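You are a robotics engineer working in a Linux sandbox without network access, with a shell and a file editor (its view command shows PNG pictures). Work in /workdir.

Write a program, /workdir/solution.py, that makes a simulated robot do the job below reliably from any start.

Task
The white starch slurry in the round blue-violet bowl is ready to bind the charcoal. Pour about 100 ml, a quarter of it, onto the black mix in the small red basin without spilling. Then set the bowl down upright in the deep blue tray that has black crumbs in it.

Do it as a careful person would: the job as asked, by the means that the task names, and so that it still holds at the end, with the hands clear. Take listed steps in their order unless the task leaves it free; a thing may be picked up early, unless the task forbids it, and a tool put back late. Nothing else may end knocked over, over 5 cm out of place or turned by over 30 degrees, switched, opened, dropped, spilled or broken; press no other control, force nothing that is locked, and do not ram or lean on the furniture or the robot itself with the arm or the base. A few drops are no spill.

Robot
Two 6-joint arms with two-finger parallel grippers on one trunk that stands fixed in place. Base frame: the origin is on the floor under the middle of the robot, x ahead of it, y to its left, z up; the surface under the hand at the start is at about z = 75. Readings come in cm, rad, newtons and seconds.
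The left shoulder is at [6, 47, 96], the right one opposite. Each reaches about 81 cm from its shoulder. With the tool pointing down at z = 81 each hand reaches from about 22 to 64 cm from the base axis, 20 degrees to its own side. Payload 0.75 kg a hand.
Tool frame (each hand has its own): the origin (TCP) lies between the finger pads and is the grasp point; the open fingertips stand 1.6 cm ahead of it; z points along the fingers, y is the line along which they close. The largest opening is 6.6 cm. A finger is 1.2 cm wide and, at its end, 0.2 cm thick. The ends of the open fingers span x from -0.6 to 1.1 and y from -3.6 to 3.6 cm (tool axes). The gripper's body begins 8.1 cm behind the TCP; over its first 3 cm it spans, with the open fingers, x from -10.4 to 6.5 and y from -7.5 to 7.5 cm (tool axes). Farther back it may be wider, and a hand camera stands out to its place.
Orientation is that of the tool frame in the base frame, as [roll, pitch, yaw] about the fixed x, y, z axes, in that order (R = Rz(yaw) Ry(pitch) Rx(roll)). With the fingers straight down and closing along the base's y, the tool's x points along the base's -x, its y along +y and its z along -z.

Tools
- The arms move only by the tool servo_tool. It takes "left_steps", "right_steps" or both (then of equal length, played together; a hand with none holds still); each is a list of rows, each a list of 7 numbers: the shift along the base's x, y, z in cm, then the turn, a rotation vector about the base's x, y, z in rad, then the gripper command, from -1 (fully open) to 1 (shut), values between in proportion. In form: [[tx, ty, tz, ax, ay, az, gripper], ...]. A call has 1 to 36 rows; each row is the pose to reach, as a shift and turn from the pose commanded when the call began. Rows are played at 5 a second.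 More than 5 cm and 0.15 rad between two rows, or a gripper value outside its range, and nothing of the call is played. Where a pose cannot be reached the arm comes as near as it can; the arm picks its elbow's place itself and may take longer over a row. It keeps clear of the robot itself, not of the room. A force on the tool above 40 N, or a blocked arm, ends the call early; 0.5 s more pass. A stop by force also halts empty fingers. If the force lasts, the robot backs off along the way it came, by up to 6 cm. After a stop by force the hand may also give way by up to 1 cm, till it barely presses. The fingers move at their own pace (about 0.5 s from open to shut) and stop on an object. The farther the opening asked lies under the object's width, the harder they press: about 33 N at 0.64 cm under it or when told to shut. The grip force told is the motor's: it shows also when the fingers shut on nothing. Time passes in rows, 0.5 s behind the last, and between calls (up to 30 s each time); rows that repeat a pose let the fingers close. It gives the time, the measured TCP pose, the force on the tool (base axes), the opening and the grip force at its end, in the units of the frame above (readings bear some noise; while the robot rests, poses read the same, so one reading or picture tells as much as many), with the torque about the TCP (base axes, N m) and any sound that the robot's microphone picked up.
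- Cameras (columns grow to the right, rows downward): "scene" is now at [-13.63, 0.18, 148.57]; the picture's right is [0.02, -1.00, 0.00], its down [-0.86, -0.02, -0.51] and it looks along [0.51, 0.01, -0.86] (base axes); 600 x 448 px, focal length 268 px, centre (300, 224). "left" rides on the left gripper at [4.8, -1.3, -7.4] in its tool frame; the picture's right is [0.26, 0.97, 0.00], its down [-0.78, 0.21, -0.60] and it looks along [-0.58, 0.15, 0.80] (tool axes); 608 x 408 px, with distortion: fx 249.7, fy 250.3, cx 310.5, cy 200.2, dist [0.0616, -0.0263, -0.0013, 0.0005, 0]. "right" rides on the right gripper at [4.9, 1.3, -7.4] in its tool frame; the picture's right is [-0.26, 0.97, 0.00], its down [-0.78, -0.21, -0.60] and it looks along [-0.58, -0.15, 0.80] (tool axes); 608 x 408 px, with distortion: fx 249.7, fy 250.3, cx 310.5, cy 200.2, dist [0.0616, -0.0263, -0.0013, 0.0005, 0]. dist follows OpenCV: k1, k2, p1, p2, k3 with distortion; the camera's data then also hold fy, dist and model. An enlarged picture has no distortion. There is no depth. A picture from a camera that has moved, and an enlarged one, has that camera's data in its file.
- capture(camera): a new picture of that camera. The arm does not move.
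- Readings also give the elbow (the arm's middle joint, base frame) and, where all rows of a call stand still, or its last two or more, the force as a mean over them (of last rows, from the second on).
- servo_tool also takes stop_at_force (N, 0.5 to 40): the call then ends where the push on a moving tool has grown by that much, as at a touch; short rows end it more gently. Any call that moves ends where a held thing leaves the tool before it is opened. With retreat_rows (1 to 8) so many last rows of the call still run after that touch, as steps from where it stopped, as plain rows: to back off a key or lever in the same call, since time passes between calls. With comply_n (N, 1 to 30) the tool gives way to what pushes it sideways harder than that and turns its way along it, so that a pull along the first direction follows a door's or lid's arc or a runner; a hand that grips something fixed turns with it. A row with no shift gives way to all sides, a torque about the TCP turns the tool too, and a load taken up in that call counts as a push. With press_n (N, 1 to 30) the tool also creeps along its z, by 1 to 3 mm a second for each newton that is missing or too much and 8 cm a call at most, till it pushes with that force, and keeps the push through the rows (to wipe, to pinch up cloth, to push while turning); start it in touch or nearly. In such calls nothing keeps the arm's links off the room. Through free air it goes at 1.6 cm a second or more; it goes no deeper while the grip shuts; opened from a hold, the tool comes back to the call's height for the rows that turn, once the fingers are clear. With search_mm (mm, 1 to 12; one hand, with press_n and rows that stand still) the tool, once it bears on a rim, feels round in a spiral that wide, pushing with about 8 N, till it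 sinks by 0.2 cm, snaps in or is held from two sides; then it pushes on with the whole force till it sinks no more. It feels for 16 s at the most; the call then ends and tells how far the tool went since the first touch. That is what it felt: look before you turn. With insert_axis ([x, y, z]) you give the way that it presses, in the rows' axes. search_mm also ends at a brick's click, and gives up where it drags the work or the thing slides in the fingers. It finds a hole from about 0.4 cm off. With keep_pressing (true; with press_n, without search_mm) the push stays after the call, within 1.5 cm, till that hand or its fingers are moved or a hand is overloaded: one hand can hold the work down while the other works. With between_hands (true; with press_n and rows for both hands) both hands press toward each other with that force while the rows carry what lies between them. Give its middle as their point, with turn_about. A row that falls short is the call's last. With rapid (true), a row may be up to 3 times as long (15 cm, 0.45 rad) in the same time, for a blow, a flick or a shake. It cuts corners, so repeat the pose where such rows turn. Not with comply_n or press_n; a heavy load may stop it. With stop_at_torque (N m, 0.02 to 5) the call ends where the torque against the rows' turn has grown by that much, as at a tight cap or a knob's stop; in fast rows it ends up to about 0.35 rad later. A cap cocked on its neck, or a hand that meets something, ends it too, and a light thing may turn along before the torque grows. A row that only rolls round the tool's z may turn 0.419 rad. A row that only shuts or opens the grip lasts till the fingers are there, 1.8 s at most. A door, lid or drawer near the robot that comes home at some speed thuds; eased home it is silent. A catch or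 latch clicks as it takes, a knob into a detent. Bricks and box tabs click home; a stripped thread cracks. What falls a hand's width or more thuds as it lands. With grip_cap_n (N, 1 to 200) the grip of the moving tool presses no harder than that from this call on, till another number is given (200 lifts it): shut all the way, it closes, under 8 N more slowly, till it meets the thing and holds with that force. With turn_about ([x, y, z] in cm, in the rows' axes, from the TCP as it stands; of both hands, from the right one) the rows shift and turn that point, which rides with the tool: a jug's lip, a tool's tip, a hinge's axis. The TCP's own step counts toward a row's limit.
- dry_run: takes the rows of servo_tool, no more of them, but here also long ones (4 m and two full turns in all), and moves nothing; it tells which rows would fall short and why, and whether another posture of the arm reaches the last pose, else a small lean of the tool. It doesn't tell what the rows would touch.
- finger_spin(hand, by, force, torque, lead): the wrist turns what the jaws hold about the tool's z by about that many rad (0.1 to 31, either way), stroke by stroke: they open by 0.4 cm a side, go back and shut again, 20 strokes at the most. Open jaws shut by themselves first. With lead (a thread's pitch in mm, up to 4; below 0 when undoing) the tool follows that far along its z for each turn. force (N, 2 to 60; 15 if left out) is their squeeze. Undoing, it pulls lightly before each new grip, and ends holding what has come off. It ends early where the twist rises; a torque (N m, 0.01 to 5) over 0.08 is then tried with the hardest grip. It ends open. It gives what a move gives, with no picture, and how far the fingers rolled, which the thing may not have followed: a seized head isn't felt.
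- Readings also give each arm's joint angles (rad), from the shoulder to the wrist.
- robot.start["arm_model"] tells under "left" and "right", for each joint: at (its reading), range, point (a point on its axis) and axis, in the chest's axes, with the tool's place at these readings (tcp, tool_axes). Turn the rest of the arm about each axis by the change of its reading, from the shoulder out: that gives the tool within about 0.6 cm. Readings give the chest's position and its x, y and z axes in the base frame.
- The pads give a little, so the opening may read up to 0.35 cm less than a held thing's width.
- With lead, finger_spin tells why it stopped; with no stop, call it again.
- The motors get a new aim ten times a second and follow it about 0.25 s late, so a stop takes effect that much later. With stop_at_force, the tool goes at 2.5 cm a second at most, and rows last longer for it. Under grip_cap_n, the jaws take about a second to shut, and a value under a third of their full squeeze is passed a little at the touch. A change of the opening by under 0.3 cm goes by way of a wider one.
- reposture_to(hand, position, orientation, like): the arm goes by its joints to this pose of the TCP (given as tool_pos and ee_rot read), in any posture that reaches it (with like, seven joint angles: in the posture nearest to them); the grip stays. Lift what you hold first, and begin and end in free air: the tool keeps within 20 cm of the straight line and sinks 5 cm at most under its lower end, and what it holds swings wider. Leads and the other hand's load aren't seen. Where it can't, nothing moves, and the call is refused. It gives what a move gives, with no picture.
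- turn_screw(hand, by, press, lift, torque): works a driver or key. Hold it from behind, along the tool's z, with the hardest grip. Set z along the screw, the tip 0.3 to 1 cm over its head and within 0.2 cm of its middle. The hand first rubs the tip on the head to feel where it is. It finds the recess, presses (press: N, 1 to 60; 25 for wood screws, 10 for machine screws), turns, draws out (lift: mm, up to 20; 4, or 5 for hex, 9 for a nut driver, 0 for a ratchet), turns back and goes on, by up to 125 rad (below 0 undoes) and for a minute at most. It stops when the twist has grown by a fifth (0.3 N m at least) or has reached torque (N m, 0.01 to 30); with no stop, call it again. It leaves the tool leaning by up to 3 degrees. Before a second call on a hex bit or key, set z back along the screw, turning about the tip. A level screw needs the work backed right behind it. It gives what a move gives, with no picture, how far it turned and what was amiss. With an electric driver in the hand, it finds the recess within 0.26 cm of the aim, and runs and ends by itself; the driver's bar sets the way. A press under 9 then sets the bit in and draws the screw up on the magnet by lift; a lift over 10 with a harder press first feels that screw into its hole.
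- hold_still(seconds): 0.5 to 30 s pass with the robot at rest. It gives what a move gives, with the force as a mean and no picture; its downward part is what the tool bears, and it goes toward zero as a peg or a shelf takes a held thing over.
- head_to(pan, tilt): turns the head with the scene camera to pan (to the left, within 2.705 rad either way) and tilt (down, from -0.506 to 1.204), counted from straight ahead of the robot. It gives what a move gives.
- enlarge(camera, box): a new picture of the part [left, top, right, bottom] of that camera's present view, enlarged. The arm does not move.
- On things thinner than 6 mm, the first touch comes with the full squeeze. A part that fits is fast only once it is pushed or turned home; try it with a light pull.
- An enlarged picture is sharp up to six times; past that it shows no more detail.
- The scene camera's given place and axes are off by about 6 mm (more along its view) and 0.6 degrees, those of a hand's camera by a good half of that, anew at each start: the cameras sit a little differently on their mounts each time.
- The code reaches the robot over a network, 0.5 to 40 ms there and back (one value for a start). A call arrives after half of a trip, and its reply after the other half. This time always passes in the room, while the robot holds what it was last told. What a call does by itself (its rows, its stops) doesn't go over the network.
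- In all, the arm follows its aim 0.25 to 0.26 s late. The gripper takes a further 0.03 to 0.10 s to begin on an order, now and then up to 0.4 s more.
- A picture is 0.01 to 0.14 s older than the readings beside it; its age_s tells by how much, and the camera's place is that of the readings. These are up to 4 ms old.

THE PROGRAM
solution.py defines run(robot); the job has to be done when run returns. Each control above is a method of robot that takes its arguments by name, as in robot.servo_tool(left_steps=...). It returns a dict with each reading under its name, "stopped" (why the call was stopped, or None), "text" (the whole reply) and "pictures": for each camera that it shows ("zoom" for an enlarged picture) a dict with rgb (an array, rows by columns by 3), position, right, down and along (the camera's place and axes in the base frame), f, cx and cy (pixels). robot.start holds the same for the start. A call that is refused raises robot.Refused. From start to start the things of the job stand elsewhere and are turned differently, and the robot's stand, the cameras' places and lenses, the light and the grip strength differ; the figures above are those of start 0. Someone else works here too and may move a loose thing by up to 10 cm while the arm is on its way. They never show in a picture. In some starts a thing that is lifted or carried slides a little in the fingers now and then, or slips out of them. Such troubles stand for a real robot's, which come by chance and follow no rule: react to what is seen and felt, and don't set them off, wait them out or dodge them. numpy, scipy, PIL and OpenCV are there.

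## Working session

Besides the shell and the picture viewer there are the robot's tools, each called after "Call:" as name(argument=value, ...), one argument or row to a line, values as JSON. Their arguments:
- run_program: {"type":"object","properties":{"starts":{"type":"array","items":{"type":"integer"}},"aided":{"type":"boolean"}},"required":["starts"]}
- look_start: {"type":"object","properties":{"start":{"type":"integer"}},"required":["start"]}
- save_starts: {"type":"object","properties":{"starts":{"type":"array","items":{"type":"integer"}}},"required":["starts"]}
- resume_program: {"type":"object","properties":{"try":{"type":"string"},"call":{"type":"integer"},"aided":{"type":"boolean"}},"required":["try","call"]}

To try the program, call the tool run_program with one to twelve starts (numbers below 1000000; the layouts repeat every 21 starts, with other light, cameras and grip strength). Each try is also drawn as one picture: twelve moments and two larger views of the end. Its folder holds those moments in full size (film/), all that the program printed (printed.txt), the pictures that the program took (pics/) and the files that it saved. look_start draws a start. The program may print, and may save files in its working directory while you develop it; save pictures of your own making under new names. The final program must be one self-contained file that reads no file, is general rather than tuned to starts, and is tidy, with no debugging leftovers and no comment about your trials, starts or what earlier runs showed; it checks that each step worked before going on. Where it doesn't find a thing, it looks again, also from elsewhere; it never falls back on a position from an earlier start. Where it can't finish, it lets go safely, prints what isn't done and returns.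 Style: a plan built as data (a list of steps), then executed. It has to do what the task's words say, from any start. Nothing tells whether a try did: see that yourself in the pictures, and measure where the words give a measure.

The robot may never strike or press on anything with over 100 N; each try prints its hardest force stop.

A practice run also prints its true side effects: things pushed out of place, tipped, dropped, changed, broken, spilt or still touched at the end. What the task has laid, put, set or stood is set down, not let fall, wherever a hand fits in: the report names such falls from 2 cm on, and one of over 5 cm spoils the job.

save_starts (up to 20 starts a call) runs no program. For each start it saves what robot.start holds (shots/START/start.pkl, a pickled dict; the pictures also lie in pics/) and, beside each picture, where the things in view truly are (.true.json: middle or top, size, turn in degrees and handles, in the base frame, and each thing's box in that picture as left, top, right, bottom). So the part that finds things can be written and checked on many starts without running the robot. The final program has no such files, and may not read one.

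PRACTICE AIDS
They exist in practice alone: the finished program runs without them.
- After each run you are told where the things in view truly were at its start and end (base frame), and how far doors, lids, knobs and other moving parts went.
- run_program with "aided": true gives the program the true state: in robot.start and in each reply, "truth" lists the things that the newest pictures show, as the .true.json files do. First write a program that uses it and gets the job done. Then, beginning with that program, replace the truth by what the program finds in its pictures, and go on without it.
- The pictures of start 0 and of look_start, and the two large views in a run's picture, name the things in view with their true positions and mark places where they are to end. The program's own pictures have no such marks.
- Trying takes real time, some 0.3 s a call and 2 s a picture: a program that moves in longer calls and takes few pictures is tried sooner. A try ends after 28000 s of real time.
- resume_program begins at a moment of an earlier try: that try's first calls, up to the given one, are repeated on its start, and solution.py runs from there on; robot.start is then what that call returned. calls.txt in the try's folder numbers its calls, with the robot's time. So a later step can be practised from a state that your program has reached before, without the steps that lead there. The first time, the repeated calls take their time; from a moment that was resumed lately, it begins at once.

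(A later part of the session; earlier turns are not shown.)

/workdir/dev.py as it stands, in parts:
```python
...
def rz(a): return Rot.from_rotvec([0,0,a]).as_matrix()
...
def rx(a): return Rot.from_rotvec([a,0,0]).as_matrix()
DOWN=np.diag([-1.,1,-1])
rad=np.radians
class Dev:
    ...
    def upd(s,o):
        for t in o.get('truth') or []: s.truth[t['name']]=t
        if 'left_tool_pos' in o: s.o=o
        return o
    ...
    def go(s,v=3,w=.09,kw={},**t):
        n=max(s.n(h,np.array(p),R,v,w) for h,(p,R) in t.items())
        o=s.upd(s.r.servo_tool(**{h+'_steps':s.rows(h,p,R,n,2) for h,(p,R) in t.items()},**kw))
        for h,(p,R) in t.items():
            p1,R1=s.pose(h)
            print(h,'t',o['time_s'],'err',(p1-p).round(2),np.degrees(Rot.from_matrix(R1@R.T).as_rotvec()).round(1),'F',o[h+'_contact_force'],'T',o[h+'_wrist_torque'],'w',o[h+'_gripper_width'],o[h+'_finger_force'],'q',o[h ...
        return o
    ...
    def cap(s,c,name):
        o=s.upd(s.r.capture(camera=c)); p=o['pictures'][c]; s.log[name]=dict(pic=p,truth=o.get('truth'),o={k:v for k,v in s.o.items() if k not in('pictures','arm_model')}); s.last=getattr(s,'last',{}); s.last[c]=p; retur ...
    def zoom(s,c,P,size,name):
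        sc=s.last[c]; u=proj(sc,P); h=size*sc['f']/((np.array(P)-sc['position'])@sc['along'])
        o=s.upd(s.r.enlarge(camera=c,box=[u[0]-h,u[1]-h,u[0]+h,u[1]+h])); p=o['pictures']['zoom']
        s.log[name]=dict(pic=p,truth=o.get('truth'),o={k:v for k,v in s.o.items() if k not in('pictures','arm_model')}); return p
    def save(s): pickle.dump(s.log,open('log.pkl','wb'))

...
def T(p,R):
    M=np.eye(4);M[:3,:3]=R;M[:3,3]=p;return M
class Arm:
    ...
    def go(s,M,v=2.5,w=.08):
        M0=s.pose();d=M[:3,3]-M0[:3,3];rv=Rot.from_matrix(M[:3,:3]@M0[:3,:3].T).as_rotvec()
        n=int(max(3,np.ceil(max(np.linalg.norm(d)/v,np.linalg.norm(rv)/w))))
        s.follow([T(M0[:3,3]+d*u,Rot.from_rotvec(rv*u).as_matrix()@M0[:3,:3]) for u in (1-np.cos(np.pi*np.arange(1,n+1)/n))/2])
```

View /workdir/m.png

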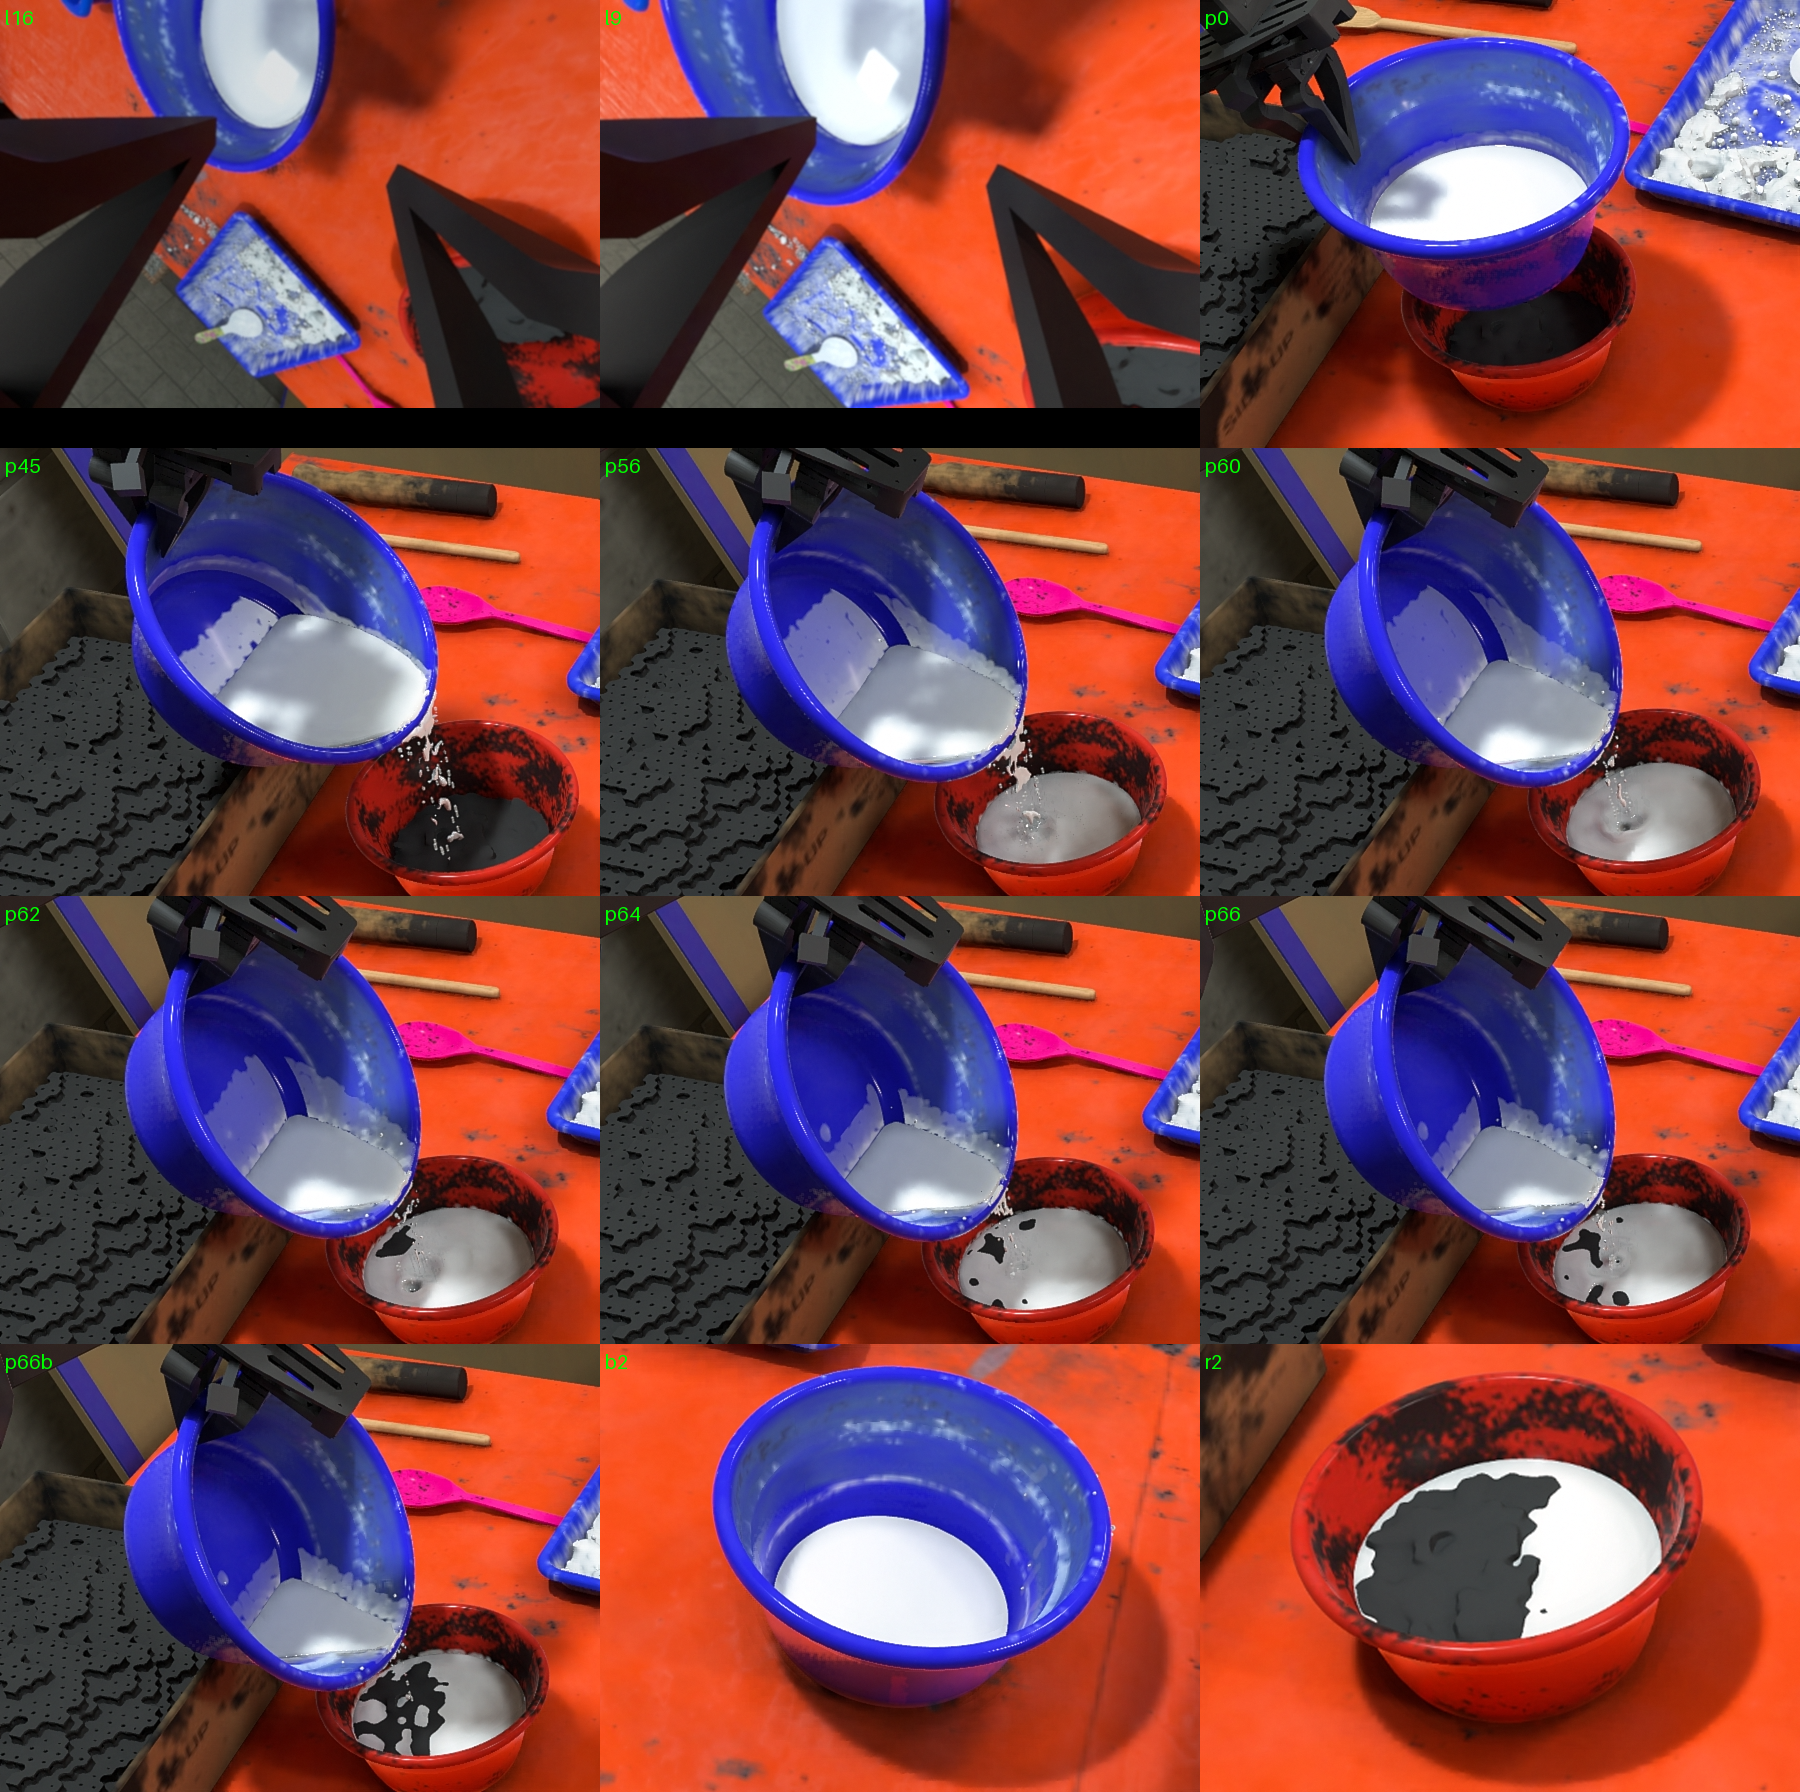

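```bash
cd /workdir; cat > solution.py <<'E'
import sys; sys.path.insert(0,'/workdir')
from dev import *
def run(robot):
    D=Dev(robot); L=Arm(D,'left'); Rr=Arm(D,'right')
    L.go(T([16,62,106],DOWN));Rr.go(T([16,-62,106],DOWN))
    D.upd(robot.head_to(pan=0,tilt=0.9))
    D.cap('scene','s0')
    B=np.array(D.truth['purple mixing bowl']['centre']); S=np.array(D.truth['red basin']['centre'])
    D.zoom('scene',B+[0,0,3],12,'b0');D.zoom('scene',S+[0,0,2],10,'r0');D.zoom('scene',np.array(D.truth['blue tray']['top'])+[0,0,5],24,'t0')
    G=T([0,9.65,7.3],rx(rad(-25))@DOWN)
    for h,A,yaw in (('left',L,rad(35)),('right',Rr,rad(-35))):
        B=np.array(D.truth['purple mixing bowl']['centre'])
        Gh=G if h=='left' else T([0,-9.65,7.3],rx(rad(25))@DOWN)
        M=T([B[0],B[1],75],rz(yaw))@Gh
        A.go(M@T([0,0,-18],np.eye(3)));
        A.go(M@T([0,0,-10],np.eye(3))); D.cap(h,h+'10')
        A.go(M@T([0,0,-18],np.eye(3)));
        A.go(T([16,62*(1 if h=='left' else -1),106],DOWN))
    D.save()
E
```

```text
(no output)
```

Call:
run_program(
  starts=[0,1,2,3,5,6,7,8,9,10,11,12],
  aided=true,
)

```text
start 0: the program ran to its end; ended at 39 s after 17 calls; force stops 0; side effects: none; picture: runs/010_start0/film.png
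truly, at the start (base frame, cm): purple mixing bowl middle [33.8, 11.3, 80.1], turned -174.0 degrees; red basin middle [50.7, 35.3, 79.1], turned -10.0 degrees; blue tray top [38.9, -30.4, 75.4], turned 99.0 degrees; deep blue tray middle [38.9, -30.4, 78.0], turned 99.0 degrees; steel pipe mould middle [39.5, -36.7, 81.2], turned -158.0 degrees
truly, at the end (base frame, cm): purple mixing bowl middle [33.8, 11.3, 80.1], turned -174.0 degrees; red basin middle [50.7, 35.3, 79.1], turned -10.0 degrees; blue tray top [38.9, -30.4, 75.4], turned 99.0 degrees; low brown carton middle [43.3, 77.5, 79.7], turned 90.0 degrees; steel pipe mould middle [39.5, -36.7, 81.2], turned -158.0 degrees
left t 5.0 err [-0.    0.05  0.32] [-1.9  0.  -0. ] F [-3.1, -8.6, -7.6] w 6.6 q [-1.   -0.57  2.08  0.02  1.66 -1.  ] None
right t 10.5 err [-0.02 -0.14  0.45] [2.1 0.2 0.2] F [-3.2, 8.2, -6.0] w 6.59 q [-1.01 -0.57  2.08  0.02  1.67 -1.01] None
left t 15.9 err [-0.2  -0.16 -0.2 ] [ 0.2 -1.  -0.3] F [-6.1, 9.9, -5.0] w 6.6 q [ 0.87 -0.5   2.37  0.04  0.83  1.45] None
left t 17.7 err [-0.03  0.07  0.01] [-0.2 -0.5  0.6] F [-0.6, -2.9, 7.6] w 6.6 q [ 0.87 -0.26  2.44  0.06  0.52  1.44] None
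left t 19.4 err [-0.09 -0.19  0.23] [-0.9 -0.2 -0.6] F [0.7, -2.4, -10.5] w 6.6 q [ 0.84 -0.51  2.36  0.08  0.84  1.4 ] None
left t 23.6 err [0.4  0.17 0.2 ] [-2.5 -1.5 -1.1] F [-4.7, -8.6, -8.3] w 6.6 q [-1.02 -0.57  2.08  0.04  1.65 -1.03] None
right t 29.6 err [-0.88  0.23 -0.84] [ 0.1 -1.   0.4] F [-1.3, -8.7, -0.4] w 6.59 q [ 1.26  0.16  1.71 -0.18  0.85  1.95] None
right t 31.1 err [-0.19 -0.07 -0.04] [ 0.4 -0.4 -0.1] F [-6.1, -12.5, 1.0] w 6.59 q [ 1.22  0.33  1.69 -0.18  0.7   1.94] None
right t 32.9 err [-0.17  0.4   0.19] [0.4 0.2 0.6] F [1.9, 2.9, -7.8] w 6.59 q [ 1.24  0.16  1.67 -0.14  0.89  1.9 ] None
right t 38.8 err [ 0.51 -0.36  1.17] [ 1.7 -2.   1.1] F [-2.9, 7.6, -6.8] w 6.59 q [-1.02 -0.57  2.05  0.04  1.67 -1.03] None

start 1: the program ran to its end; ended at 39 s after 17 calls; force stops 0; side effects: none; picture: runs/010_start1/film.png
truly, at the start (base frame, cm): purple mixing bowl middle [44.6, 10.3, 80.1], turned 70.0 degrees; red basin middle [53.5, 39.6, 79.1], turned 111.0 degrees; blue tray top [47.8, -30.5, 75.4], turned 174.0 degrees; deep blue tray middle [47.8, -30.5, 78.0], turned 174.0 degrees; steel pipe mould middle [54.0, -31.7, 81.2], turned -84.0 degrees
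truly, at the end (base frame, cm): purple mixing bowl middle [44.6, 10.3, 80.1], turned 70.0 degrees; red basin middle [53.5, 39.6, 79.1], turned 111.0 degrees; blue tray top [47.8, -30.5, 75.4], turned 174.0 degrees; low brown carton middle [43.3, 77.5, 79.7], turned 90.0 degrees
left t 4.8 err [0.01 0.02 0.1 ] [-2.  -0.2  0.1] F [-4.5, -7.2, -7.4] w 6.62 q [-1.01 -0.58  2.09  0.02  1.66 -1.  ] None
right t 10.3 err [-0.06 -0.24  0.57] [ 2.  -0.4  0.1] F [-2.9, 8.7, -6.9] w 6.59 q [-1.02 -0.57  2.07  0.02  1.67 -1.02] None
left t 16.0 err [-0.45 -0.26 -0.39] [ 0.7 -0.7 -0.5] F [-8.7, 9.1, -2.6] w 6.62 q [ 0.61 -0.19  2.11  0.18  0.82  1.1 ] None
left t 17.7 err [ 0.22 -0.19  0.17] [-0.5 -0.8  0.3] F [-0.9, 0.8, 5.4] w 6.62 q [0.62 0.02 2.13 0.25 0.58 1.05] None
left t 19.5 err [ 0.1  -0.07  0.24] [-0.3 -0.6  0.1] F [-0.3, -1.2, -9.6] w 6.62 q [ 0.58 -0.19  2.09  0.21  0.83  1.08] None
left t 24.1 err [0.3  0.26 0.41] [-1.8 -0.5 -0.6] F [-3.2, -6.5, -6.1] w 6.62 q [-1.   -0.57  2.08  0.02  1.66 -1.01] None
right t 30.0 err [-1.03  0.51 -0.77] [-0.6 -1.1  0.3] F [-6.9, -15.0, -3.7] w 6.59 q [ 1.02  0.28  1.53 -0.06  0.89  1.65] None
right t 31.5 err [-0.15 -0.07 -0.28] [ 0.1 -0.2 -0.2] F [-9.7, -13.3, 0.9] w 6.59 q [ 0.99  0.46  1.49 -0.02  0.75  1.62] None
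right t 33.3 err [ 0.1   0.31 -0.02] [0.1 0.2 0.3] F [-0.2, 0.5, -9.5] w 6.59 q [ 0.99  0.29  1.49 -0.01  0.92  1.6 ] None
right t 39.2 err [ 0.4  -0.12  1.01] [ 1.3 -2.2  1.2] F [-2.3, 6.8, -5.9] w 6.59 q [-1.02 -0.58  2.06  0.04  1.66 -1.03] None

start 2: the program ran to its end; ended at 39 s after 17 calls; force stops 0; side effects: none; picture: runs/010_start2/film.png
truly, at the start (base frame, cm): purple mixing bowl middle [41.4, 5.5, 80.1], turned -168.0 degrees; red basin middle [50.5, 37.4, 79.1], turned 162.0 degrees; blue tray top [44.9, -37.9, 75.4], turned 38.0 degrees; steel pipe mould middle [39.7, -41.5, 81.2], turned 141.0 degrees; deep blue tray middle [44.9, -37.9, 78.0], turned 38.0 degrees
truly, at the end (base frame, cm): purple mixing bowl middle [41.4, 5.5, 80.1], turned -168.0 degrees; red basin middle [50.5, 37.4, 79.1], turned 162.0 degrees; blue tray top [44.9, -37.9, 75.4], turned 38.0 degrees; low brown carton middle [43.3, 67.5, 79.7], turned 90.0 degrees; steel pipe mould middle [39.7, -41.5, 81.2], turned 141.0 degrees
left t 5.0 err [0.04 0.19 0.38] [-1.7 -0.1 -0. ] F [-3.5, -8.3, -7.1] w 6.6 q [-1.   -0.57  2.08  0.02  1.66 -1.  ] None
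right t 10.1 err [-0.01 -0.11  0.43] [ 1.7 -0.1  0.1] F [-4.0, 8.8, -7.6] w 6.59 q [-1.   -0.58  2.08  0.02  1.66 -1.01] None
left t 15.9 err [-0.57 -0.31 -0.59] [ 0.6 -0.9  0.1] F [-6.7, 9.2, -3.0] w 6.6 q [ 0.81 -0.17  2.1   0.06  0.78  1.38] None
left t 17.7 err [ 0.01 -0.03  0.08] [-0.4 -0.5 -0.1] F [-9.6, 8.4, 0.5] w 6.6 q [0.8  0.04 2.11 0.13 0.56 1.31] None
left t 19.4 err [ 0.07 -0.13  0.51] [-0.6 -0.6 -0.1] F [-0.4, -0.6, -9.7] w 6.6 q [ 0.78 -0.18  2.07  0.11  0.81  1.33] None
left t 24.1 err [0.41 0.29 0.72] [-1.7 -1.7 -1. ] F [-3.2, -8.3, -6.9] w 6.6 q [-1.02 -0.57  2.07  0.04  1.66 -1.03] None
right t 29.7 err [-0.64  0.29 -0.58] [-0.5 -1.2  0.1] F [-6.5, -12.8, -2.9] w 6.59 q [ 1.02  0.1   1.78 -0.06  0.82  1.65] None
right t 31.4 err [-0.09  0.06 -0.02] [ 0.3 -0.3 -0.2] F [-9.0, -12.4, 0.8] w 6.59 q [ 0.99  0.29  1.76 -0.03  0.65  1.62] None
right t 33.1 err [ 0.03  0.28 -0.08] [0.3 0.1 0.3] F [-0.5, 0.6, -10.4] w 6.59 q [ 0.99  0.1   1.76 -0.01  0.84  1.6 ] None
right t 38.6 err [ 0.49 -0.08  0.87] [ 1.5 -2.4  1.4] F [-3.4, 8.5, -7.7] w 6.59 q [-1.02 -0.58  2.07  0.05  1.66 -1.04] None

start 3: the program ran to its end; ended at 40 s after 17 calls; force stops 0; side effects: none; picture: runs/010_start3/film.png
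truly, at the start (base frame, cm): purple mixing bowl middle [52.0, -3.0, 80.1], turned 90.0 degrees; red basin middle [56.4, 20.8, 79.1], turned 73.0 degrees; blue tray top [44.5, -35.1, 75.4], turned 167.0 degrees; steel pipe mould middle [50.5, -37.0, 81.2], turned -91.0 degrees; deep blue tray middle [44.5, -35.1, 78.0], turned 167.0 degrees
truly, at the end (base frame, cm): purple mixing bowl middle [52.0, -3.0, 80.1], turned 90.0 degrees; red basin middle [56.4, 20.8, 79.1], turned 73.0 degrees; blue tray top [44.5, -35.1, 75.4], turned 167.0 degrees; low brown carton middle [48.3, 62.5, 79.7], turned 90.0 degrees
left t 5.8 err [0.02 0.12 0.79] [-2.1 -0.3 -0.1] F [-2.2, -9.3, -7.6] w 6.61 q [-1.01 -0.57  2.07  0.02  1.68 -1.01] None
right t 10.3 err [0.17 0.02 0.32] [ 1.7 -0.5 -0.1] F [-3.3, 8.3, -5.9] w 6.6 q [-1.   -0.58  2.09  0.02  1.66 -1.  ] None
left t 17.1 err [-0.71 -0.34 -0.88] [ 0.4 -1.2  0.1] F [-11.2, 12.2, -2.3] w 6.61 q [0.77 0.25 1.58 0.08 0.87 1.34] None
left t 18.6 err [-0.18 -0.2   0.05] [-0.2 -0.6 -0.1] F [-13.4, 11.2, 0.6] w 6.61 q [0.77 0.43 1.52 0.11 0.75 1.31] None
left t 20.4 err [ 0.11 -0.15 -0.46] [ 0.1  0.5 -0.2] F [1.3, -2.1, -8.3] w 6.61 q [0.74 0.27 1.54 0.12 0.92 1.3 ] None
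left t 26.1 err [0.4  0.28 1.32] [-1.1 -1.6 -0.7] F [-3.6, -8.9, -7.3] w 6.61 q [-1.01 -0.58  2.05  0.03  1.67 -1.02] None
right t 31.2 err [-0.1   0.2  -0.63] [-0.9 -0.9 -0.2] F [-9.7, -8.9, -2.1] w 6.6 q [0.65 0.14 1.73 0.14 0.86 1.18] None
right t 32.7 err [-0.14  0.27 -0.35] [-0.2 -0.2 -0.1] F [-9.9, -8.7, 1.2] w 6.6 q [0.67 0.32 1.71 0.18 0.7  1.16] None
right t 34.4 err [-0.13  0.24  0.03] [ 0.  -0.2  0.9] F [0.3, 0.9, -8.1] w 6.6 q [0.64 0.14 1.71 0.18 0.88 1.14] None
right t 39.8 err [ 0.27 -0.02  0.51] [ 1.4 -1.7  0.9] F [-2.7, 6.9, -4.5] w 6.6 q [-1.01 -0.58  2.08  0.04  1.65 -1.02] None

start 5: the program ran to its end; ended at 40 s after 17 calls; force stops 0; side effects: none; picture: runs/010_start5/film.png
truly, at the start (base frame, cm): purple mixing bowl middle [43.6, 6.4, 80.1], turned 92.0 degrees; red basin middle [53.0, 29.6, 79.1], turned -6.0 degrees; blue tray top [43.1, -32.0, 75.4], turned -161.0 degrees; steel pipe mould middle [49.2, -30.4, 81.2], turned -59.0 degrees; deep blue tray middle [43.1, -32.0, 78.0], turned -161.0 degrees
truly, at the end (base frame, cm): purple mixing bowl middle [43.6, 6.4, 80.1], turned 92.0 degrees; red basin middle [53.0, 29.6, 79.1], turned -6.0 degrees; blue tray top [43.1, -32.0, 75.4], turned -161.0 degrees; low brown carton middle [43.3, 72.5, 79.7], turned 90.0 degrees
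left t 5.2 err [0.01 0.09 0.3 ] [-1.8 -0.1 -0.3] F [-3.0, -8.9, -8.7] w 6.61 q [-1.   -0.58  2.08  0.02  1.66 -1.01] None
right t 10.7 err [ 0.08 -0.14  0.67] [ 1.4 -0.6  0.2] F [-2.6, 7.5, -5.4] w 6.6 q [-1.01 -0.58  2.07  0.02  1.66 -1.01] None
left t 16.6 err [-0.31 -0.17 -0.41] [ 0.5 -0.7  0.2] F [-9.5, 10.4, -2.6] w 6.61 q [ 0.73 -0.14  2.06  0.12  0.8   1.27] None
left t 18.3 err [-0.24 -0.32  0.07] [-0.4 -0.8  0.1] F [-9.3, 9.4, 0.9] w 6.61 q [0.75 0.06 2.08 0.16 0.57 1.24] None
left t 20.0 err [ 0.18 -0.26  0.28] [-0.  -0.3 -0.7] F [1.3, -1.4, -8.8] w 6.61 q [ 0.71 -0.13  2.03  0.15  0.83  1.23] None
left t 24.8 err [0.41 0.15 0.72] [-1.5 -1.7 -1.5] F [-2.9, -8.7, -8.6] w 6.61 q [-1.01 -0.58  2.07  0.04  1.66 -1.03] None
right t 30.5 err [-0.69  0.34 -0.46] [-0.1 -1.4  0.1] F [-8.0, -12.7, -0.6] w 6.6 q [ 0.98  0.16  1.7  -0.04  0.83  1.61] None
right t 32.2 err [-0.07  0.05 -0.12] [ 0.2 -0.4 -0.3] F [-10.8, -12.9, 1.1] w 6.6 q [ 0.96  0.35  1.67 -0.01  0.68  1.58] None
right t 33.9 err [0.15 0.41 0.14] [ 0.4 -0.1  0.3] F [3.3, 3.9, -6.4] w 6.6 q [0.96 0.17 1.66 0.01 0.87 1.56] None
right t 39.7 err [ 0.54 -0.04  1.04] [ 1.5 -2.3  1.6] F [-3.4, 7.3, -7.1] w 6.6 q [-1.01 -0.58  2.06  0.05  1.66 -1.03] None

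start 6: the program ran to its end; ended at 39 s after 17 calls; force stops 0; side effects: none; picture: runs/010_start6/film.png
truly, at the start (base frame, cm): purple mixing bowl middle [48.5, -0.9, 80.1], turned -172.0 degrees; red basin middle [57.5, 33.9, 79.1], turned -41.0 degrees; blue tray top [44.5, -38.7, 75.4], turned 95.0 degrees; deep blue tray middle [44.5, -38.7, 78.0], turned 95.0 degrees; steel pipe mould middle [44.6, -45.0, 81.2], turned -163.0 degrees
truly, at the end (base frame, cm): purple mixing bowl middle [48.5, -0.9, 80.1], turned -172.0 degrees; red basin middle [57.5, 33.9, 79.1], turned -41.0 degrees; blue tray top [44.5, -38.7, 75.4], turned 95.0 degrees; steel pipe mould middle [44.6, -45.0, 81.2], turned -163.0 degrees; low brown carton middle [48.3, 67.5, 79.7], turned 90.0 degrees
left t 5.0 err [-0.04 -0.02  0.17] [-1.9 -0.2  0.1] F [-2.9, -8.2, -7.4] w 6.57 q [-1.01 -0.58  2.09  0.02  1.66 -1.  ] None
right t 9.9 err [ 0.11 -0.05  0.43] [ 1.8 -0.2  0.2] F [-3.0, 8.2, -6.8] w 6.6 q [-1.   -0.57  2.08  0.02  1.66 -1.  ] None
left t 16.4 err [-0.36 -0.51 -0.54] [ 0.3 -1.  -0.2] F [-9.8, 10.9, -2.9] w 6.57 q [0.79 0.13 1.74 0.08 0.84 1.35] None
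left t 17.9 err [-0.09 -0.16 -0.1 ] [-0.4 -0.3  0.4] F [-10.1, 8.5, 1.0] w 6.57 q [0.79 0.32 1.72 0.11 0.67 1.33] None
left t 19.6 err [ 0.19 -0.14  0.08] [ 0.3 -0.4 -0.4] F [-0.8, -0.2, -9.0] w 6.57 q [0.77 0.14 1.71 0.1  0.87 1.32] None
left t 24.9 err [0.19 0.37 0.95] [-1.  -1.  -0.6] F [-6.0, -6.7, -7.0] w 6.57 q [-1.01 -0.58  2.06  0.02  1.66 -1.02] None
right t 30.3 err [-0.26  0.17 -0.74] [-0.8 -0.6 -0.4] F [-8.7, -10.1, -1.9] w 6.6 q [0.75 0.1  1.79 0.09 0.83 1.32] None
right t 31.8 err [ 0.03  0.04 -0.17] [-0.1 -0.5 -0.3] F [-10.0, -9.8, 1.0] w 6.6 q [0.76 0.28 1.77 0.13 0.66 1.29] None
right t 33.5 err [-0.1   0.54  0.21] [ 0.7 -0.3  0.6] F [-0.3, 1.0, -8.0] w 6.6 q [0.74 0.09 1.76 0.13 0.85 1.28] None
right t 38.9 err [0.36 0.06 0.61] [ 1.9 -2.   1.4] F [-3.7, 8.7, -7.0] w 6.6 q [-1.02 -0.58  2.08  0.05  1.66 -1.04] None

start 7: the program ran to its end; ended at 39 s after 17 calls; force stops 0; side effects: none; picture: runs/010_start7/film.png
truly, at the start (base frame, cm): purple mixing bowl middle [38.8, 6.4, 80.1], turned -2.0 degrees; red basin middle [49.4, 35.4, 79.1], turned -10.0 degrees; blue tray top [46.0, -38.5, 75.4], turned -131.0 degrees; steel pipe mould middle [50.4, -34.0, 81.2], turned -28.0 degrees; deep blue tray middle [46.0, -38.5, 78.0], turned -131.0 degrees
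truly, at the end (base frame, cm): purple mixing bowl middle [38.8, 6.4, 80.1], turned -2.0 degrees; red basin middle [49.4, 35.4, 79.1], turned -10.0 degrees; blue tray top [46.0, -38.5, 75.4], turned -131.0 degrees; low brown carton middle [43.3, 67.5, 79.7], turned 90.0 degrees
left t 5.0 err [0.14 0.14 0.44] [-1.7 -0.4 -0.2] F [-3.0, -7.3, -5.8] w 6.61 q [-1.   -0.57  2.08  0.02  1.66 -1.01] None
right t 10.1 err [0.06 0.06 0.47] [ 1.6 -0.2  0.1] F [-3.7, 9.1, -7.9] w 6.6 q [-1.   -0.58  2.08  0.02  1.66 -1.  ] None
left t 16.1 err [-0.34 -0.05 -0.38] [ 0.6 -1.   0.2] F [-6.3, 10.8, -2.0] w 6.61 q [ 0.85 -0.26  2.17  0.04  0.79  1.44] None
left t 17.8 err [ 0.04 -0.06  0.03] [-0.4 -0.4  0.3] F [-5.1, 4.8, 2.3] w 6.61 q [ 0.84 -0.03  2.2   0.1   0.54  1.38] None
left t 19.6 err [ 0.   -0.09  0.17] [-0.2 -0.6 -0.1] F [1.5, -2.7, -9.4] w 6.61 q [ 0.83 -0.26  2.16  0.07  0.8   1.4 ] None
left t 24.2 err [0.37 0.19 0.36] [-2.3 -1.5 -0.9] F [-3.4, -8.7, -5.8] w 6.61 q [-1.02 -0.57  2.08  0.04  1.65 -1.03] None
right t 29.8 err [-0.52  0.21 -0.5 ] [-0.1 -1.5  0.3] F [-6.0, -13.4, -2.7] w 6.6 q [ 1.09  0.08  1.81 -0.1   0.81  1.74] None
right t 31.5 err [-0.15  0.05 -0.08] [ 0.2 -0.2 -0. ] F [-8.7, -12.7, 0.4] w 6.6 q [ 1.06  0.27  1.78 -0.07  0.65  1.71] None
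right t 33.3 err [0.1  0.41 0.2 ] [ 0.4 -0.4  0.2] F [0.0, 0.0, -9.3] w 6.6 q [ 1.06  0.09  1.77 -0.06  0.84  1.7 ] None
right t 39.0 err [ 0.49 -0.27  1.01] [ 1.3 -2.4  1.3] F [-4.8, 6.1, -5.1] w 6.6 q [-1.02 -0.58  2.06  0.05  1.66 -1.04] None

start 8: the program ran to its end; ended at 40 s after 17 calls; force stops 0; side effects: none; picture: runs/010_start8/film.png
truly, at the start (base frame, cm): purple mixing bowl middle [49.7, 2.5, 80.1], turned 97.0 degrees; red basin middle [58.4, 28.0, 79.1], turned 92.0 degrees; blue tray top [51.7, -32.5, 75.4], turned -97.0 degrees; steel pipe mould middle [53.0, -26.3, 81.2], turned 5.0 degrees
truly, at the end (base frame, cm): purple mixing bowl middle [49.7, 2.5, 80.1], turned 97.0 degrees; red basin middle [58.4, 28.0, 79.1], turned 92.0 degrees; blue tray top [51.7, -32.5, 75.4], turned -97.0 degrees; low brown carton middle [48.3, 67.5, 79.7], turned 90.0 degrees
left t 5.4 err [0.03 0.21 0.52] [-1.9 -0.4  0.1] F [-3.9, -8.1, -7.1] w 6.62 q [-1.01 -0.57  2.08  0.02  1.66 -1.01] None
right t 10.5 err [-0.05 -0.01  0.42] [ 1.8 -0.1 -0.1] F [-2.9, 7.7, -6.4] w 6.61 q [-1.   -0.58  2.08  0.02  1.66 -1.  ] None
left t 16.9 err [-0.76 -0.69 -0.71] [ 0.5 -0.6 -0. ] F [-11.0, 10.1, -3.2] w 6.62 q [0.71 0.09 1.8  0.12 0.83 1.26] None
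left t 18.4 err [-0.11  0.15  0.09] [-0.  -0.8  0.2] F [-10.9, 9.1, 0.9] w 6.62 q [0.71 0.26 1.79 0.16 0.66 1.21] None
left t 20.1 err [ 0.55 -0.23 -0.2 ] [-0.1 -0.3 -0.5] F [-1.5, -0.4, -9.1] w 6.62 q [0.68 0.1  1.76 0.16 0.86 1.2 ] None
left t 25.3 err [0.31 0.33 1.31] [-1.3 -1.8 -0.2] F [-2.9, -7.6, -7.9] w 6.62 q [-1.02 -0.58  2.05  0.04  1.67 -1.02] None
right t 30.8 err [-0.68  0.49 -0.45] [-0.1 -0.9  0.1] F [-9.0, -11.1, -3.9] w 6.61 q [0.8  0.19 1.66 0.08 0.86 1.37] None
right t 32.6 err [-0.   -0.24 -0.03] [ 0.2 -0.6 -0.3] F [-10.5, -9.1, 1.7] w 6.61 q [0.79 0.37 1.63 0.1  0.7  1.34] None
right t 34.3 err [ 0.17  0.16 -0.03] [-0.1 -0.1  0.5] F [0.3, 1.1, -8.4] w 6.61 q [0.78 0.2  1.62 0.1  0.89 1.33] None
right t 39.9 err [ 0.34 -0.56  1.14] [ 1.1 -1.2  0.4] F [-2.9, 6.7, -6.4] w 6.61 q [-1.01 -0.57  2.05  0.03  1.66 -1.02] None

start 9: the program ran to its end; ended at 39 s after 17 calls; force stops 0; side effects: none; picture: runs/010_start9/film.png
truly, at the start (base frame, cm): purple mixing bowl middle [42.4, 8.3, 80.1], turned 114.0 degrees; red basin middle [53.8, 39.9, 79.1], turned -14.0 degrees; blue tray top [45.3, -33.8, 75.4], turned 53.0 degrees; steel pipe mould middle [41.2, -38.6, 81.2], turned 156.0 degrees; deep blue tray middle [45.3, -33.8, 78.0], turned 53.0 degrees
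truly, at the end (base frame, cm): purple mixing bowl middle [42.4, 8.3, 80.1], turned 114.0 degrees; red basin middle [53.8, 39.9, 79.1], turned -14.0 degrees; blue tray top [45.3, -33.8, 75.4], turned 53.0 degrees; steel pipe mould middle [41.2, -38.6, 81.2], turned 156.0 degrees; low brown carton middle [48.3, 72.5, 79.7], turned 90.0 degrees
left t 4.6 err [0.04 0.08 0.1 ] [-1.7 -0.1 -0. ] F [-3.8, -9.1, -6.6] w 6.61 q [-1.   -0.58  2.09  0.02  1.65 -1.  ] None
right t 9.9 err [-0.01 -0.17  0.43] [ 1.9  0.  -0.1] F [-3.0, 8.5, -8.1] w 6.6 q [-1.01 -0.57  2.08  0.02  1.66 -1.  ] None
left t 15.8 err [-0.27 -0.12 -0.19] [ 0.5 -1.  -0.2] F [-8.1, 8.3, -1.8] w 6.61 q [ 0.7  -0.22  2.13  0.13  0.8   1.23] None
left t 17.5 err [ 0.01 -0.02 -0.35] [-0.  -0.2  0.3] F [-7.9, 7.6, 2.4] w 6.61 q [0.72 0.01 2.15 0.19 0.56 1.19] None
left t 19.3 err [ 0.09 -0.06  0.12] [-0.  -0.1  0.1] F [1.7, -2.1, -9.9] w 6.61 q [ 0.68 -0.21  2.11  0.16  0.82  1.21] None
left t 23.9 err [0.37 0.38 0.33] [-1.5 -1.2 -1.1] F [-0.6, -4.3, -3.1] w 6.61 q [-1.01 -0.57  2.08  0.03  1.64 -1.03] None
right t 29.6 err [-0.82  0.27 -0.73] [-0.2 -0.8  0.2] F [-6.7, -12.7, -2.1] w 6.6 q [ 1.03  0.19  1.67 -0.05  0.85  1.66] None
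right t 31.4 err [ 0.04 -0.03 -0.23] [ 0.2 -0.6  0. ] F [-7.8, -12.5, 0.4] w 6.6 q [ 1.    0.37  1.63 -0.04  0.69  1.64] None
right t 33.2 err [-0.21  0.37  0.26] [ 0.7 -0.2  0.3] F [0.9, 0.4, -8.4] w 6.6 q [ 1.01  0.19  1.64 -0.02  0.87  1.63] None
right t 38.9 err [ 0.42 -0.19  1.09] [ 1.8 -1.1  0.9] F [-4.4, 7.2, -7.5] w 6.6 q [-1.   -0.57  2.05  0.03  1.67 -1.02] None

start 10: the program ran to its end; ended at 40 s after 17 calls; force stops 0; side effects: none; picture: runs/010_start10/film.png
truly, at the start (base frame, cm): purple mixing bowl middle [45.4, 0.5, 80.1], turned 166.0 degrees; red basin middle [48.0, 33.7, 79.1], turned 86.0 degrees; blue tray top [38.9, -41.7, 75.4], turned 69.0 degrees; deep blue tray middle [38.9, -41.7, 78.0], turned 69.0 degrees; steel pipe mould middle [36.3, -47.4, 81.2], turned 172.0 degrees
truly, at the end (base frame, cm): purple mixing bowl middle [45.4, 0.5, 80.1], turned 166.0 degrees; red basin middle [48.0, 33.7, 79.1], turned 86.0 degrees; blue tray top [38.9, -41.7, 75.4], turned 69.0 degrees; steel pipe mould middle [36.3, -47.4, 81.2], turned 172.0 degrees; low brown carton middle [43.3, 67.5, 79.7], turned 90.0 degrees; deep blue tray middle [38.9, -41.7, 78.0], turned 69.0 degrees
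left t 5.2 err [-0.12  0.06  0.4 ] [-1.9 -0.1 -0. ] F [-3.2, -8.0, -7.1] w 6.59 q [-1.01 -0.58  2.08  0.02  1.66 -1.01] None
right t 10.3 err [0.01 0.08 0.33] [ 1.8 -0.3  0.1] F [-3.4, 8.4, -6.2] w 6.61 q [-1.   -0.58  2.09  0.02  1.66 -1.  ] None
left t 16.8 err [-0.6  -0.57 -0.4 ] [ 0.  -1.1 -0.3] F [-7.5, 10.7, -1.1] w 6.59 q [0.83 0.03 1.87 0.06 0.8  1.4 ] None
left t 18.5 err [ 0.05 -0.17 -0.03] [-0.3 -0.6  0.2] F [-9.8, 8.8, 1.2] w 6.59 q [0.82 0.22 1.85 0.09 0.62 1.37] None
left t 20.3 err [ 0.06 -0.11  0.23] [-0.4 -0.6 -0.2] F [-1.3, -1.4, -9.7] w 6.59 q [0.8  0.03 1.85 0.09 0.83 1.36] None
left t 25.4 err [0.15 0.07 0.66] [-1.9 -0.9 -0.7] F [-4.9, -6.5, -6.8] w 6.59 q [-1.01 -0.58  2.07  0.03  1.67 -1.02] None
right t 30.8 err [-0.33  0.29 -0.31] [-0.4 -1.1  0.1] F [-8.6, -11.9, -2.4] w 6.61 q [0.84 0.05 1.83 0.05 0.82 1.42] None
right t 32.6 err [-0.11  0.22 -0.08] [ 0.2 -0.8  0. ] F [-9.0, -9.6, 2.0] w 6.61 q [0.84 0.24 1.83 0.08 0.63 1.4 ] None
right t 34.4 err [0.22 0.17 0.3 ] [0.4 0.1 0.2] F [-0.5, 0.8, -10.0] w 6.61 q [0.82 0.06 1.81 0.09 0.85 1.38] None
right t 39.7 err [ 0.47 -0.17  0.84] [ 1.5 -1.8  1.1] F [-2.8, 8.9, -6.6] w 6.61 q [-1.01 -0.58  2.07  0.04  1.66 -1.03] None

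start 11: the program ran to its end; ended at 41 s after 17 calls; force stops 0; side effects: none; picture: runs/010_start11/film.png
truly, at the start (base frame, cm): purple mixing bowl middle [52.9, -3.8, 80.1], turned 180.0 degrees; red basin middle [56.0, 30.6, 79.1], turned 129.0 degrees; blue tray top [49.0, -46.1, 75.4], turned 154.0 degrees
truly, at the end (base frame, cm): purple mixing bowl middle [52.9, -3.8, 80.1], turned 180.0 degrees; red basin middle [56.0, 30.6, 79.1], turned 129.0 degrees; blue tray top [49.0, -46.1, 75.4], turned 154.0 degrees; low brown carton middle [48.3, 62.5, 79.7], turned 90.0 degrees
left t 5.6 err [0.08 0.08 0.66] [-2.1 -0.1 -0. ] F [-3.2, -7.3, -6.4] w 6.63 q [-1.   -0.57  2.07  0.02  1.67 -1.  ] None
right t 10.7 err [-0.   -0.07  0.21] [ 2.1 -0.2 -0.1] F [-4.2, 9.5, -7.1] w 6.62 q [-1.01 -0.57  2.09  0.02  1.66 -1.01] None
left t 17.9 err [-0.53 -0.39 -0.89] [ 0.5 -1.4 -0.2] F [-10.0, 11.3, -2.4] w 6.63 q [0.77 0.29 1.52 0.08 0.89 1.34] None
left t 19.4 err [-0.28 -0.09  0.08] [-0.1 -0.1  0.2] F [-11.7, 11.3, 0.3] w 6.63 q [0.77 0.47 1.46 0.11 0.78 1.32] None
left t 21.2 err [ 0.16 -0.07 -0.51] [0.4 0.6 0.2] F [-0.2, -2.7, -7.4] w 6.63 q [0.74 0.31 1.48 0.11 0.94 1.31] None
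left t 27.0 err [0.29 0.27 1.42] [-1.  -1.9 -0.9] F [-2.6, -7.3, -5.1] w 6.63 q [-1.02 -0.58  2.05  0.04  1.67 -1.03] None
right t 32.1 err [-0.57  0.46 -0.62] [-0.6 -0.6  0.2] F [-12.0, -9.8, -2.7] w 6.62 q [0.63 0.14 1.73 0.17 0.87 1.15] None
right t 33.7 err [-0.17  0.14 -0.37] [-0.1 -0.7  0.2] F [-11.0, -9.2, 1.3] w 6.62 q [0.64 0.32 1.71 0.2  0.69 1.12] None
right t 35.5 err [0.02 0.29 0.52] [ 0.2 -0.3 -0. ] F [-0.7, 0.3, -9.0] w 6.62 q [0.61 0.14 1.69 0.19 0.9  1.13] None
right t 40.7 err [ 0.27 -0.44  1.11] [ 1.5 -0.7  0.2] F [-3.0, 7.3, -6.1] w 6.62 q [-1.01 -0.56  2.05  0.02  1.67 -1.01] None

start 12: the program ran to its end; ended at 39 s after 17 calls; force stops 0; side effects: none; picture: runs/010_start12/film.png
truly, at the start (base frame, cm): purple mixing bowl middle [38.0, 1.6, 80.1], turned 110.0 degrees; red basin middle [59.7, 30.7, 79.1], turned 106.0 degrees; blue tray top [48.7, -42.8, 75.4], turned 166.0 degrees; deep blue tray middle [48.7, -42.8, 78.0], turned 166.0 degrees
truly, at the end (base frame, cm): purple mixing bowl middle [38.0, 1.6, 80.1], turned 110.0 degrees; red basin middle [59.7, 30.7, 79.1], turned 106.0 degrees; blue tray top [48.7, -42.8, 75.4], turned 166.0 degrees; low brown carton middle [48.3, 67.5, 79.7], turned 90.0 degrees
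left t 5.3 err [0.1  0.03 0.46] [-2.  -0.2  0.1] F [-2.9, -6.9, -6.4] w 6.63 q [-1.   -0.57  2.08  0.02  1.66 -1.  ] None
right t 10.3 err [-0.04  0.04  0.3 ] [ 1.8 -0.1  0.1] F [-3.9, 9.5, -8.0] w 6.58 q [-1.   -0.58  2.09  0.02  1.66 -1.  ] None
left t 16.4 err [-0.13 -0.13 -0.29] [ 0.1 -1.4 -0.3] F [-6.3, 10.4, -2.4] w 6.63 q [ 0.97 -0.15  2.07 -0.03  0.77  1.59] None
left t 18.2 err [-0.14 -0.23  0.15] [-0.6 -0.6  0.2] F [-7.5, 9.2, 1.3] w 6.63 q [ 0.96  0.06  2.08 -0.01  0.55  1.58] None
left t 19.9 err [-0.11 -0.18  0.3 ] [-0.7 -0.4 -0.4] F [0.1, -1.3, -8.8] w 6.63 q [ 0.96 -0.15  2.05  0.01  0.79  1.56] None
left t 24.8 err [0.42 0.02 0.63] [-2.5 -1.5 -1.1] F [-2.5, -7.6, -6.6] w 6.63 q [-1.01 -0.57  2.07  0.04  1.66 -1.03] None
right t 29.9 err [-0.37  0.15 -0.31] [-0.2 -1.1  0. ] F [-6.1, -12.4, -2.0] w 6.58 q [ 1.03 -0.06  1.98 -0.06  0.79  1.67] None
right t 31.7 err [-0.22  0.15  0.04] [ 0.4 -0.7  0.2] F [-9.6, -11.5, 0.3] w 6.58 q [ 1.02  0.14  1.98 -0.05  0.58  1.66] None
right t 33.4 err [ 0.07  0.25 -0.01] [0.6 0.2 0.3] F [-1.0, 1.8, -10.1] w 6.58 q [ 1.01 -0.06  1.96 -0.01  0.8   1.62] None
right t 38.5 err [ 0.3  -0.15  0.61] [ 1.8 -1.6  0.9] F [-4.4, 8.8, -7.9] w 6.58 q [-1.02 -0.58  2.08  0.04  1.66 -1.03] None
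```

```bash
cd /workdir; cat > mm.py <<'E'
import pickle,sys,glob
from PIL import Image,ImageDraw
# mm.py runprefix ncols scale keys...
runs=sorted(glob.glob(f'runs/{sys.argv[1]}*'),key=lambda s:int(s.split('start')[1])); n=int(sys.argv[2]); sc=float(sys.argv[3]); ks=sys.argv[4:]
ims=[]
for r in runs:
    L=pickle.load(open(r+'/log.pkl','rb'))
    for k in ks:
        im=Image.fromarray(L[k]['pic']['rgb']); ImageDraw.Draw(im).text((5,5),r.split('start')[1]+' '+k,fill=(0,255,0),font_size=24); ims.append(im.resize((int(im.width*sc),int(im.height*sc)),Image.LANCZOS))
w=int(608*sc);h=int(448*sc)
W=Image.new('RGB',(w*n,h*((len(ims)+n-1)//n)))
for j,im in enumerate(ims): W.paste(im,(w*(j%n),h*(j//n)))
W.save('m.png')
E
python3 mm.py 010 6 0.5 t0 b0 right10
```

```text
(no output)
```

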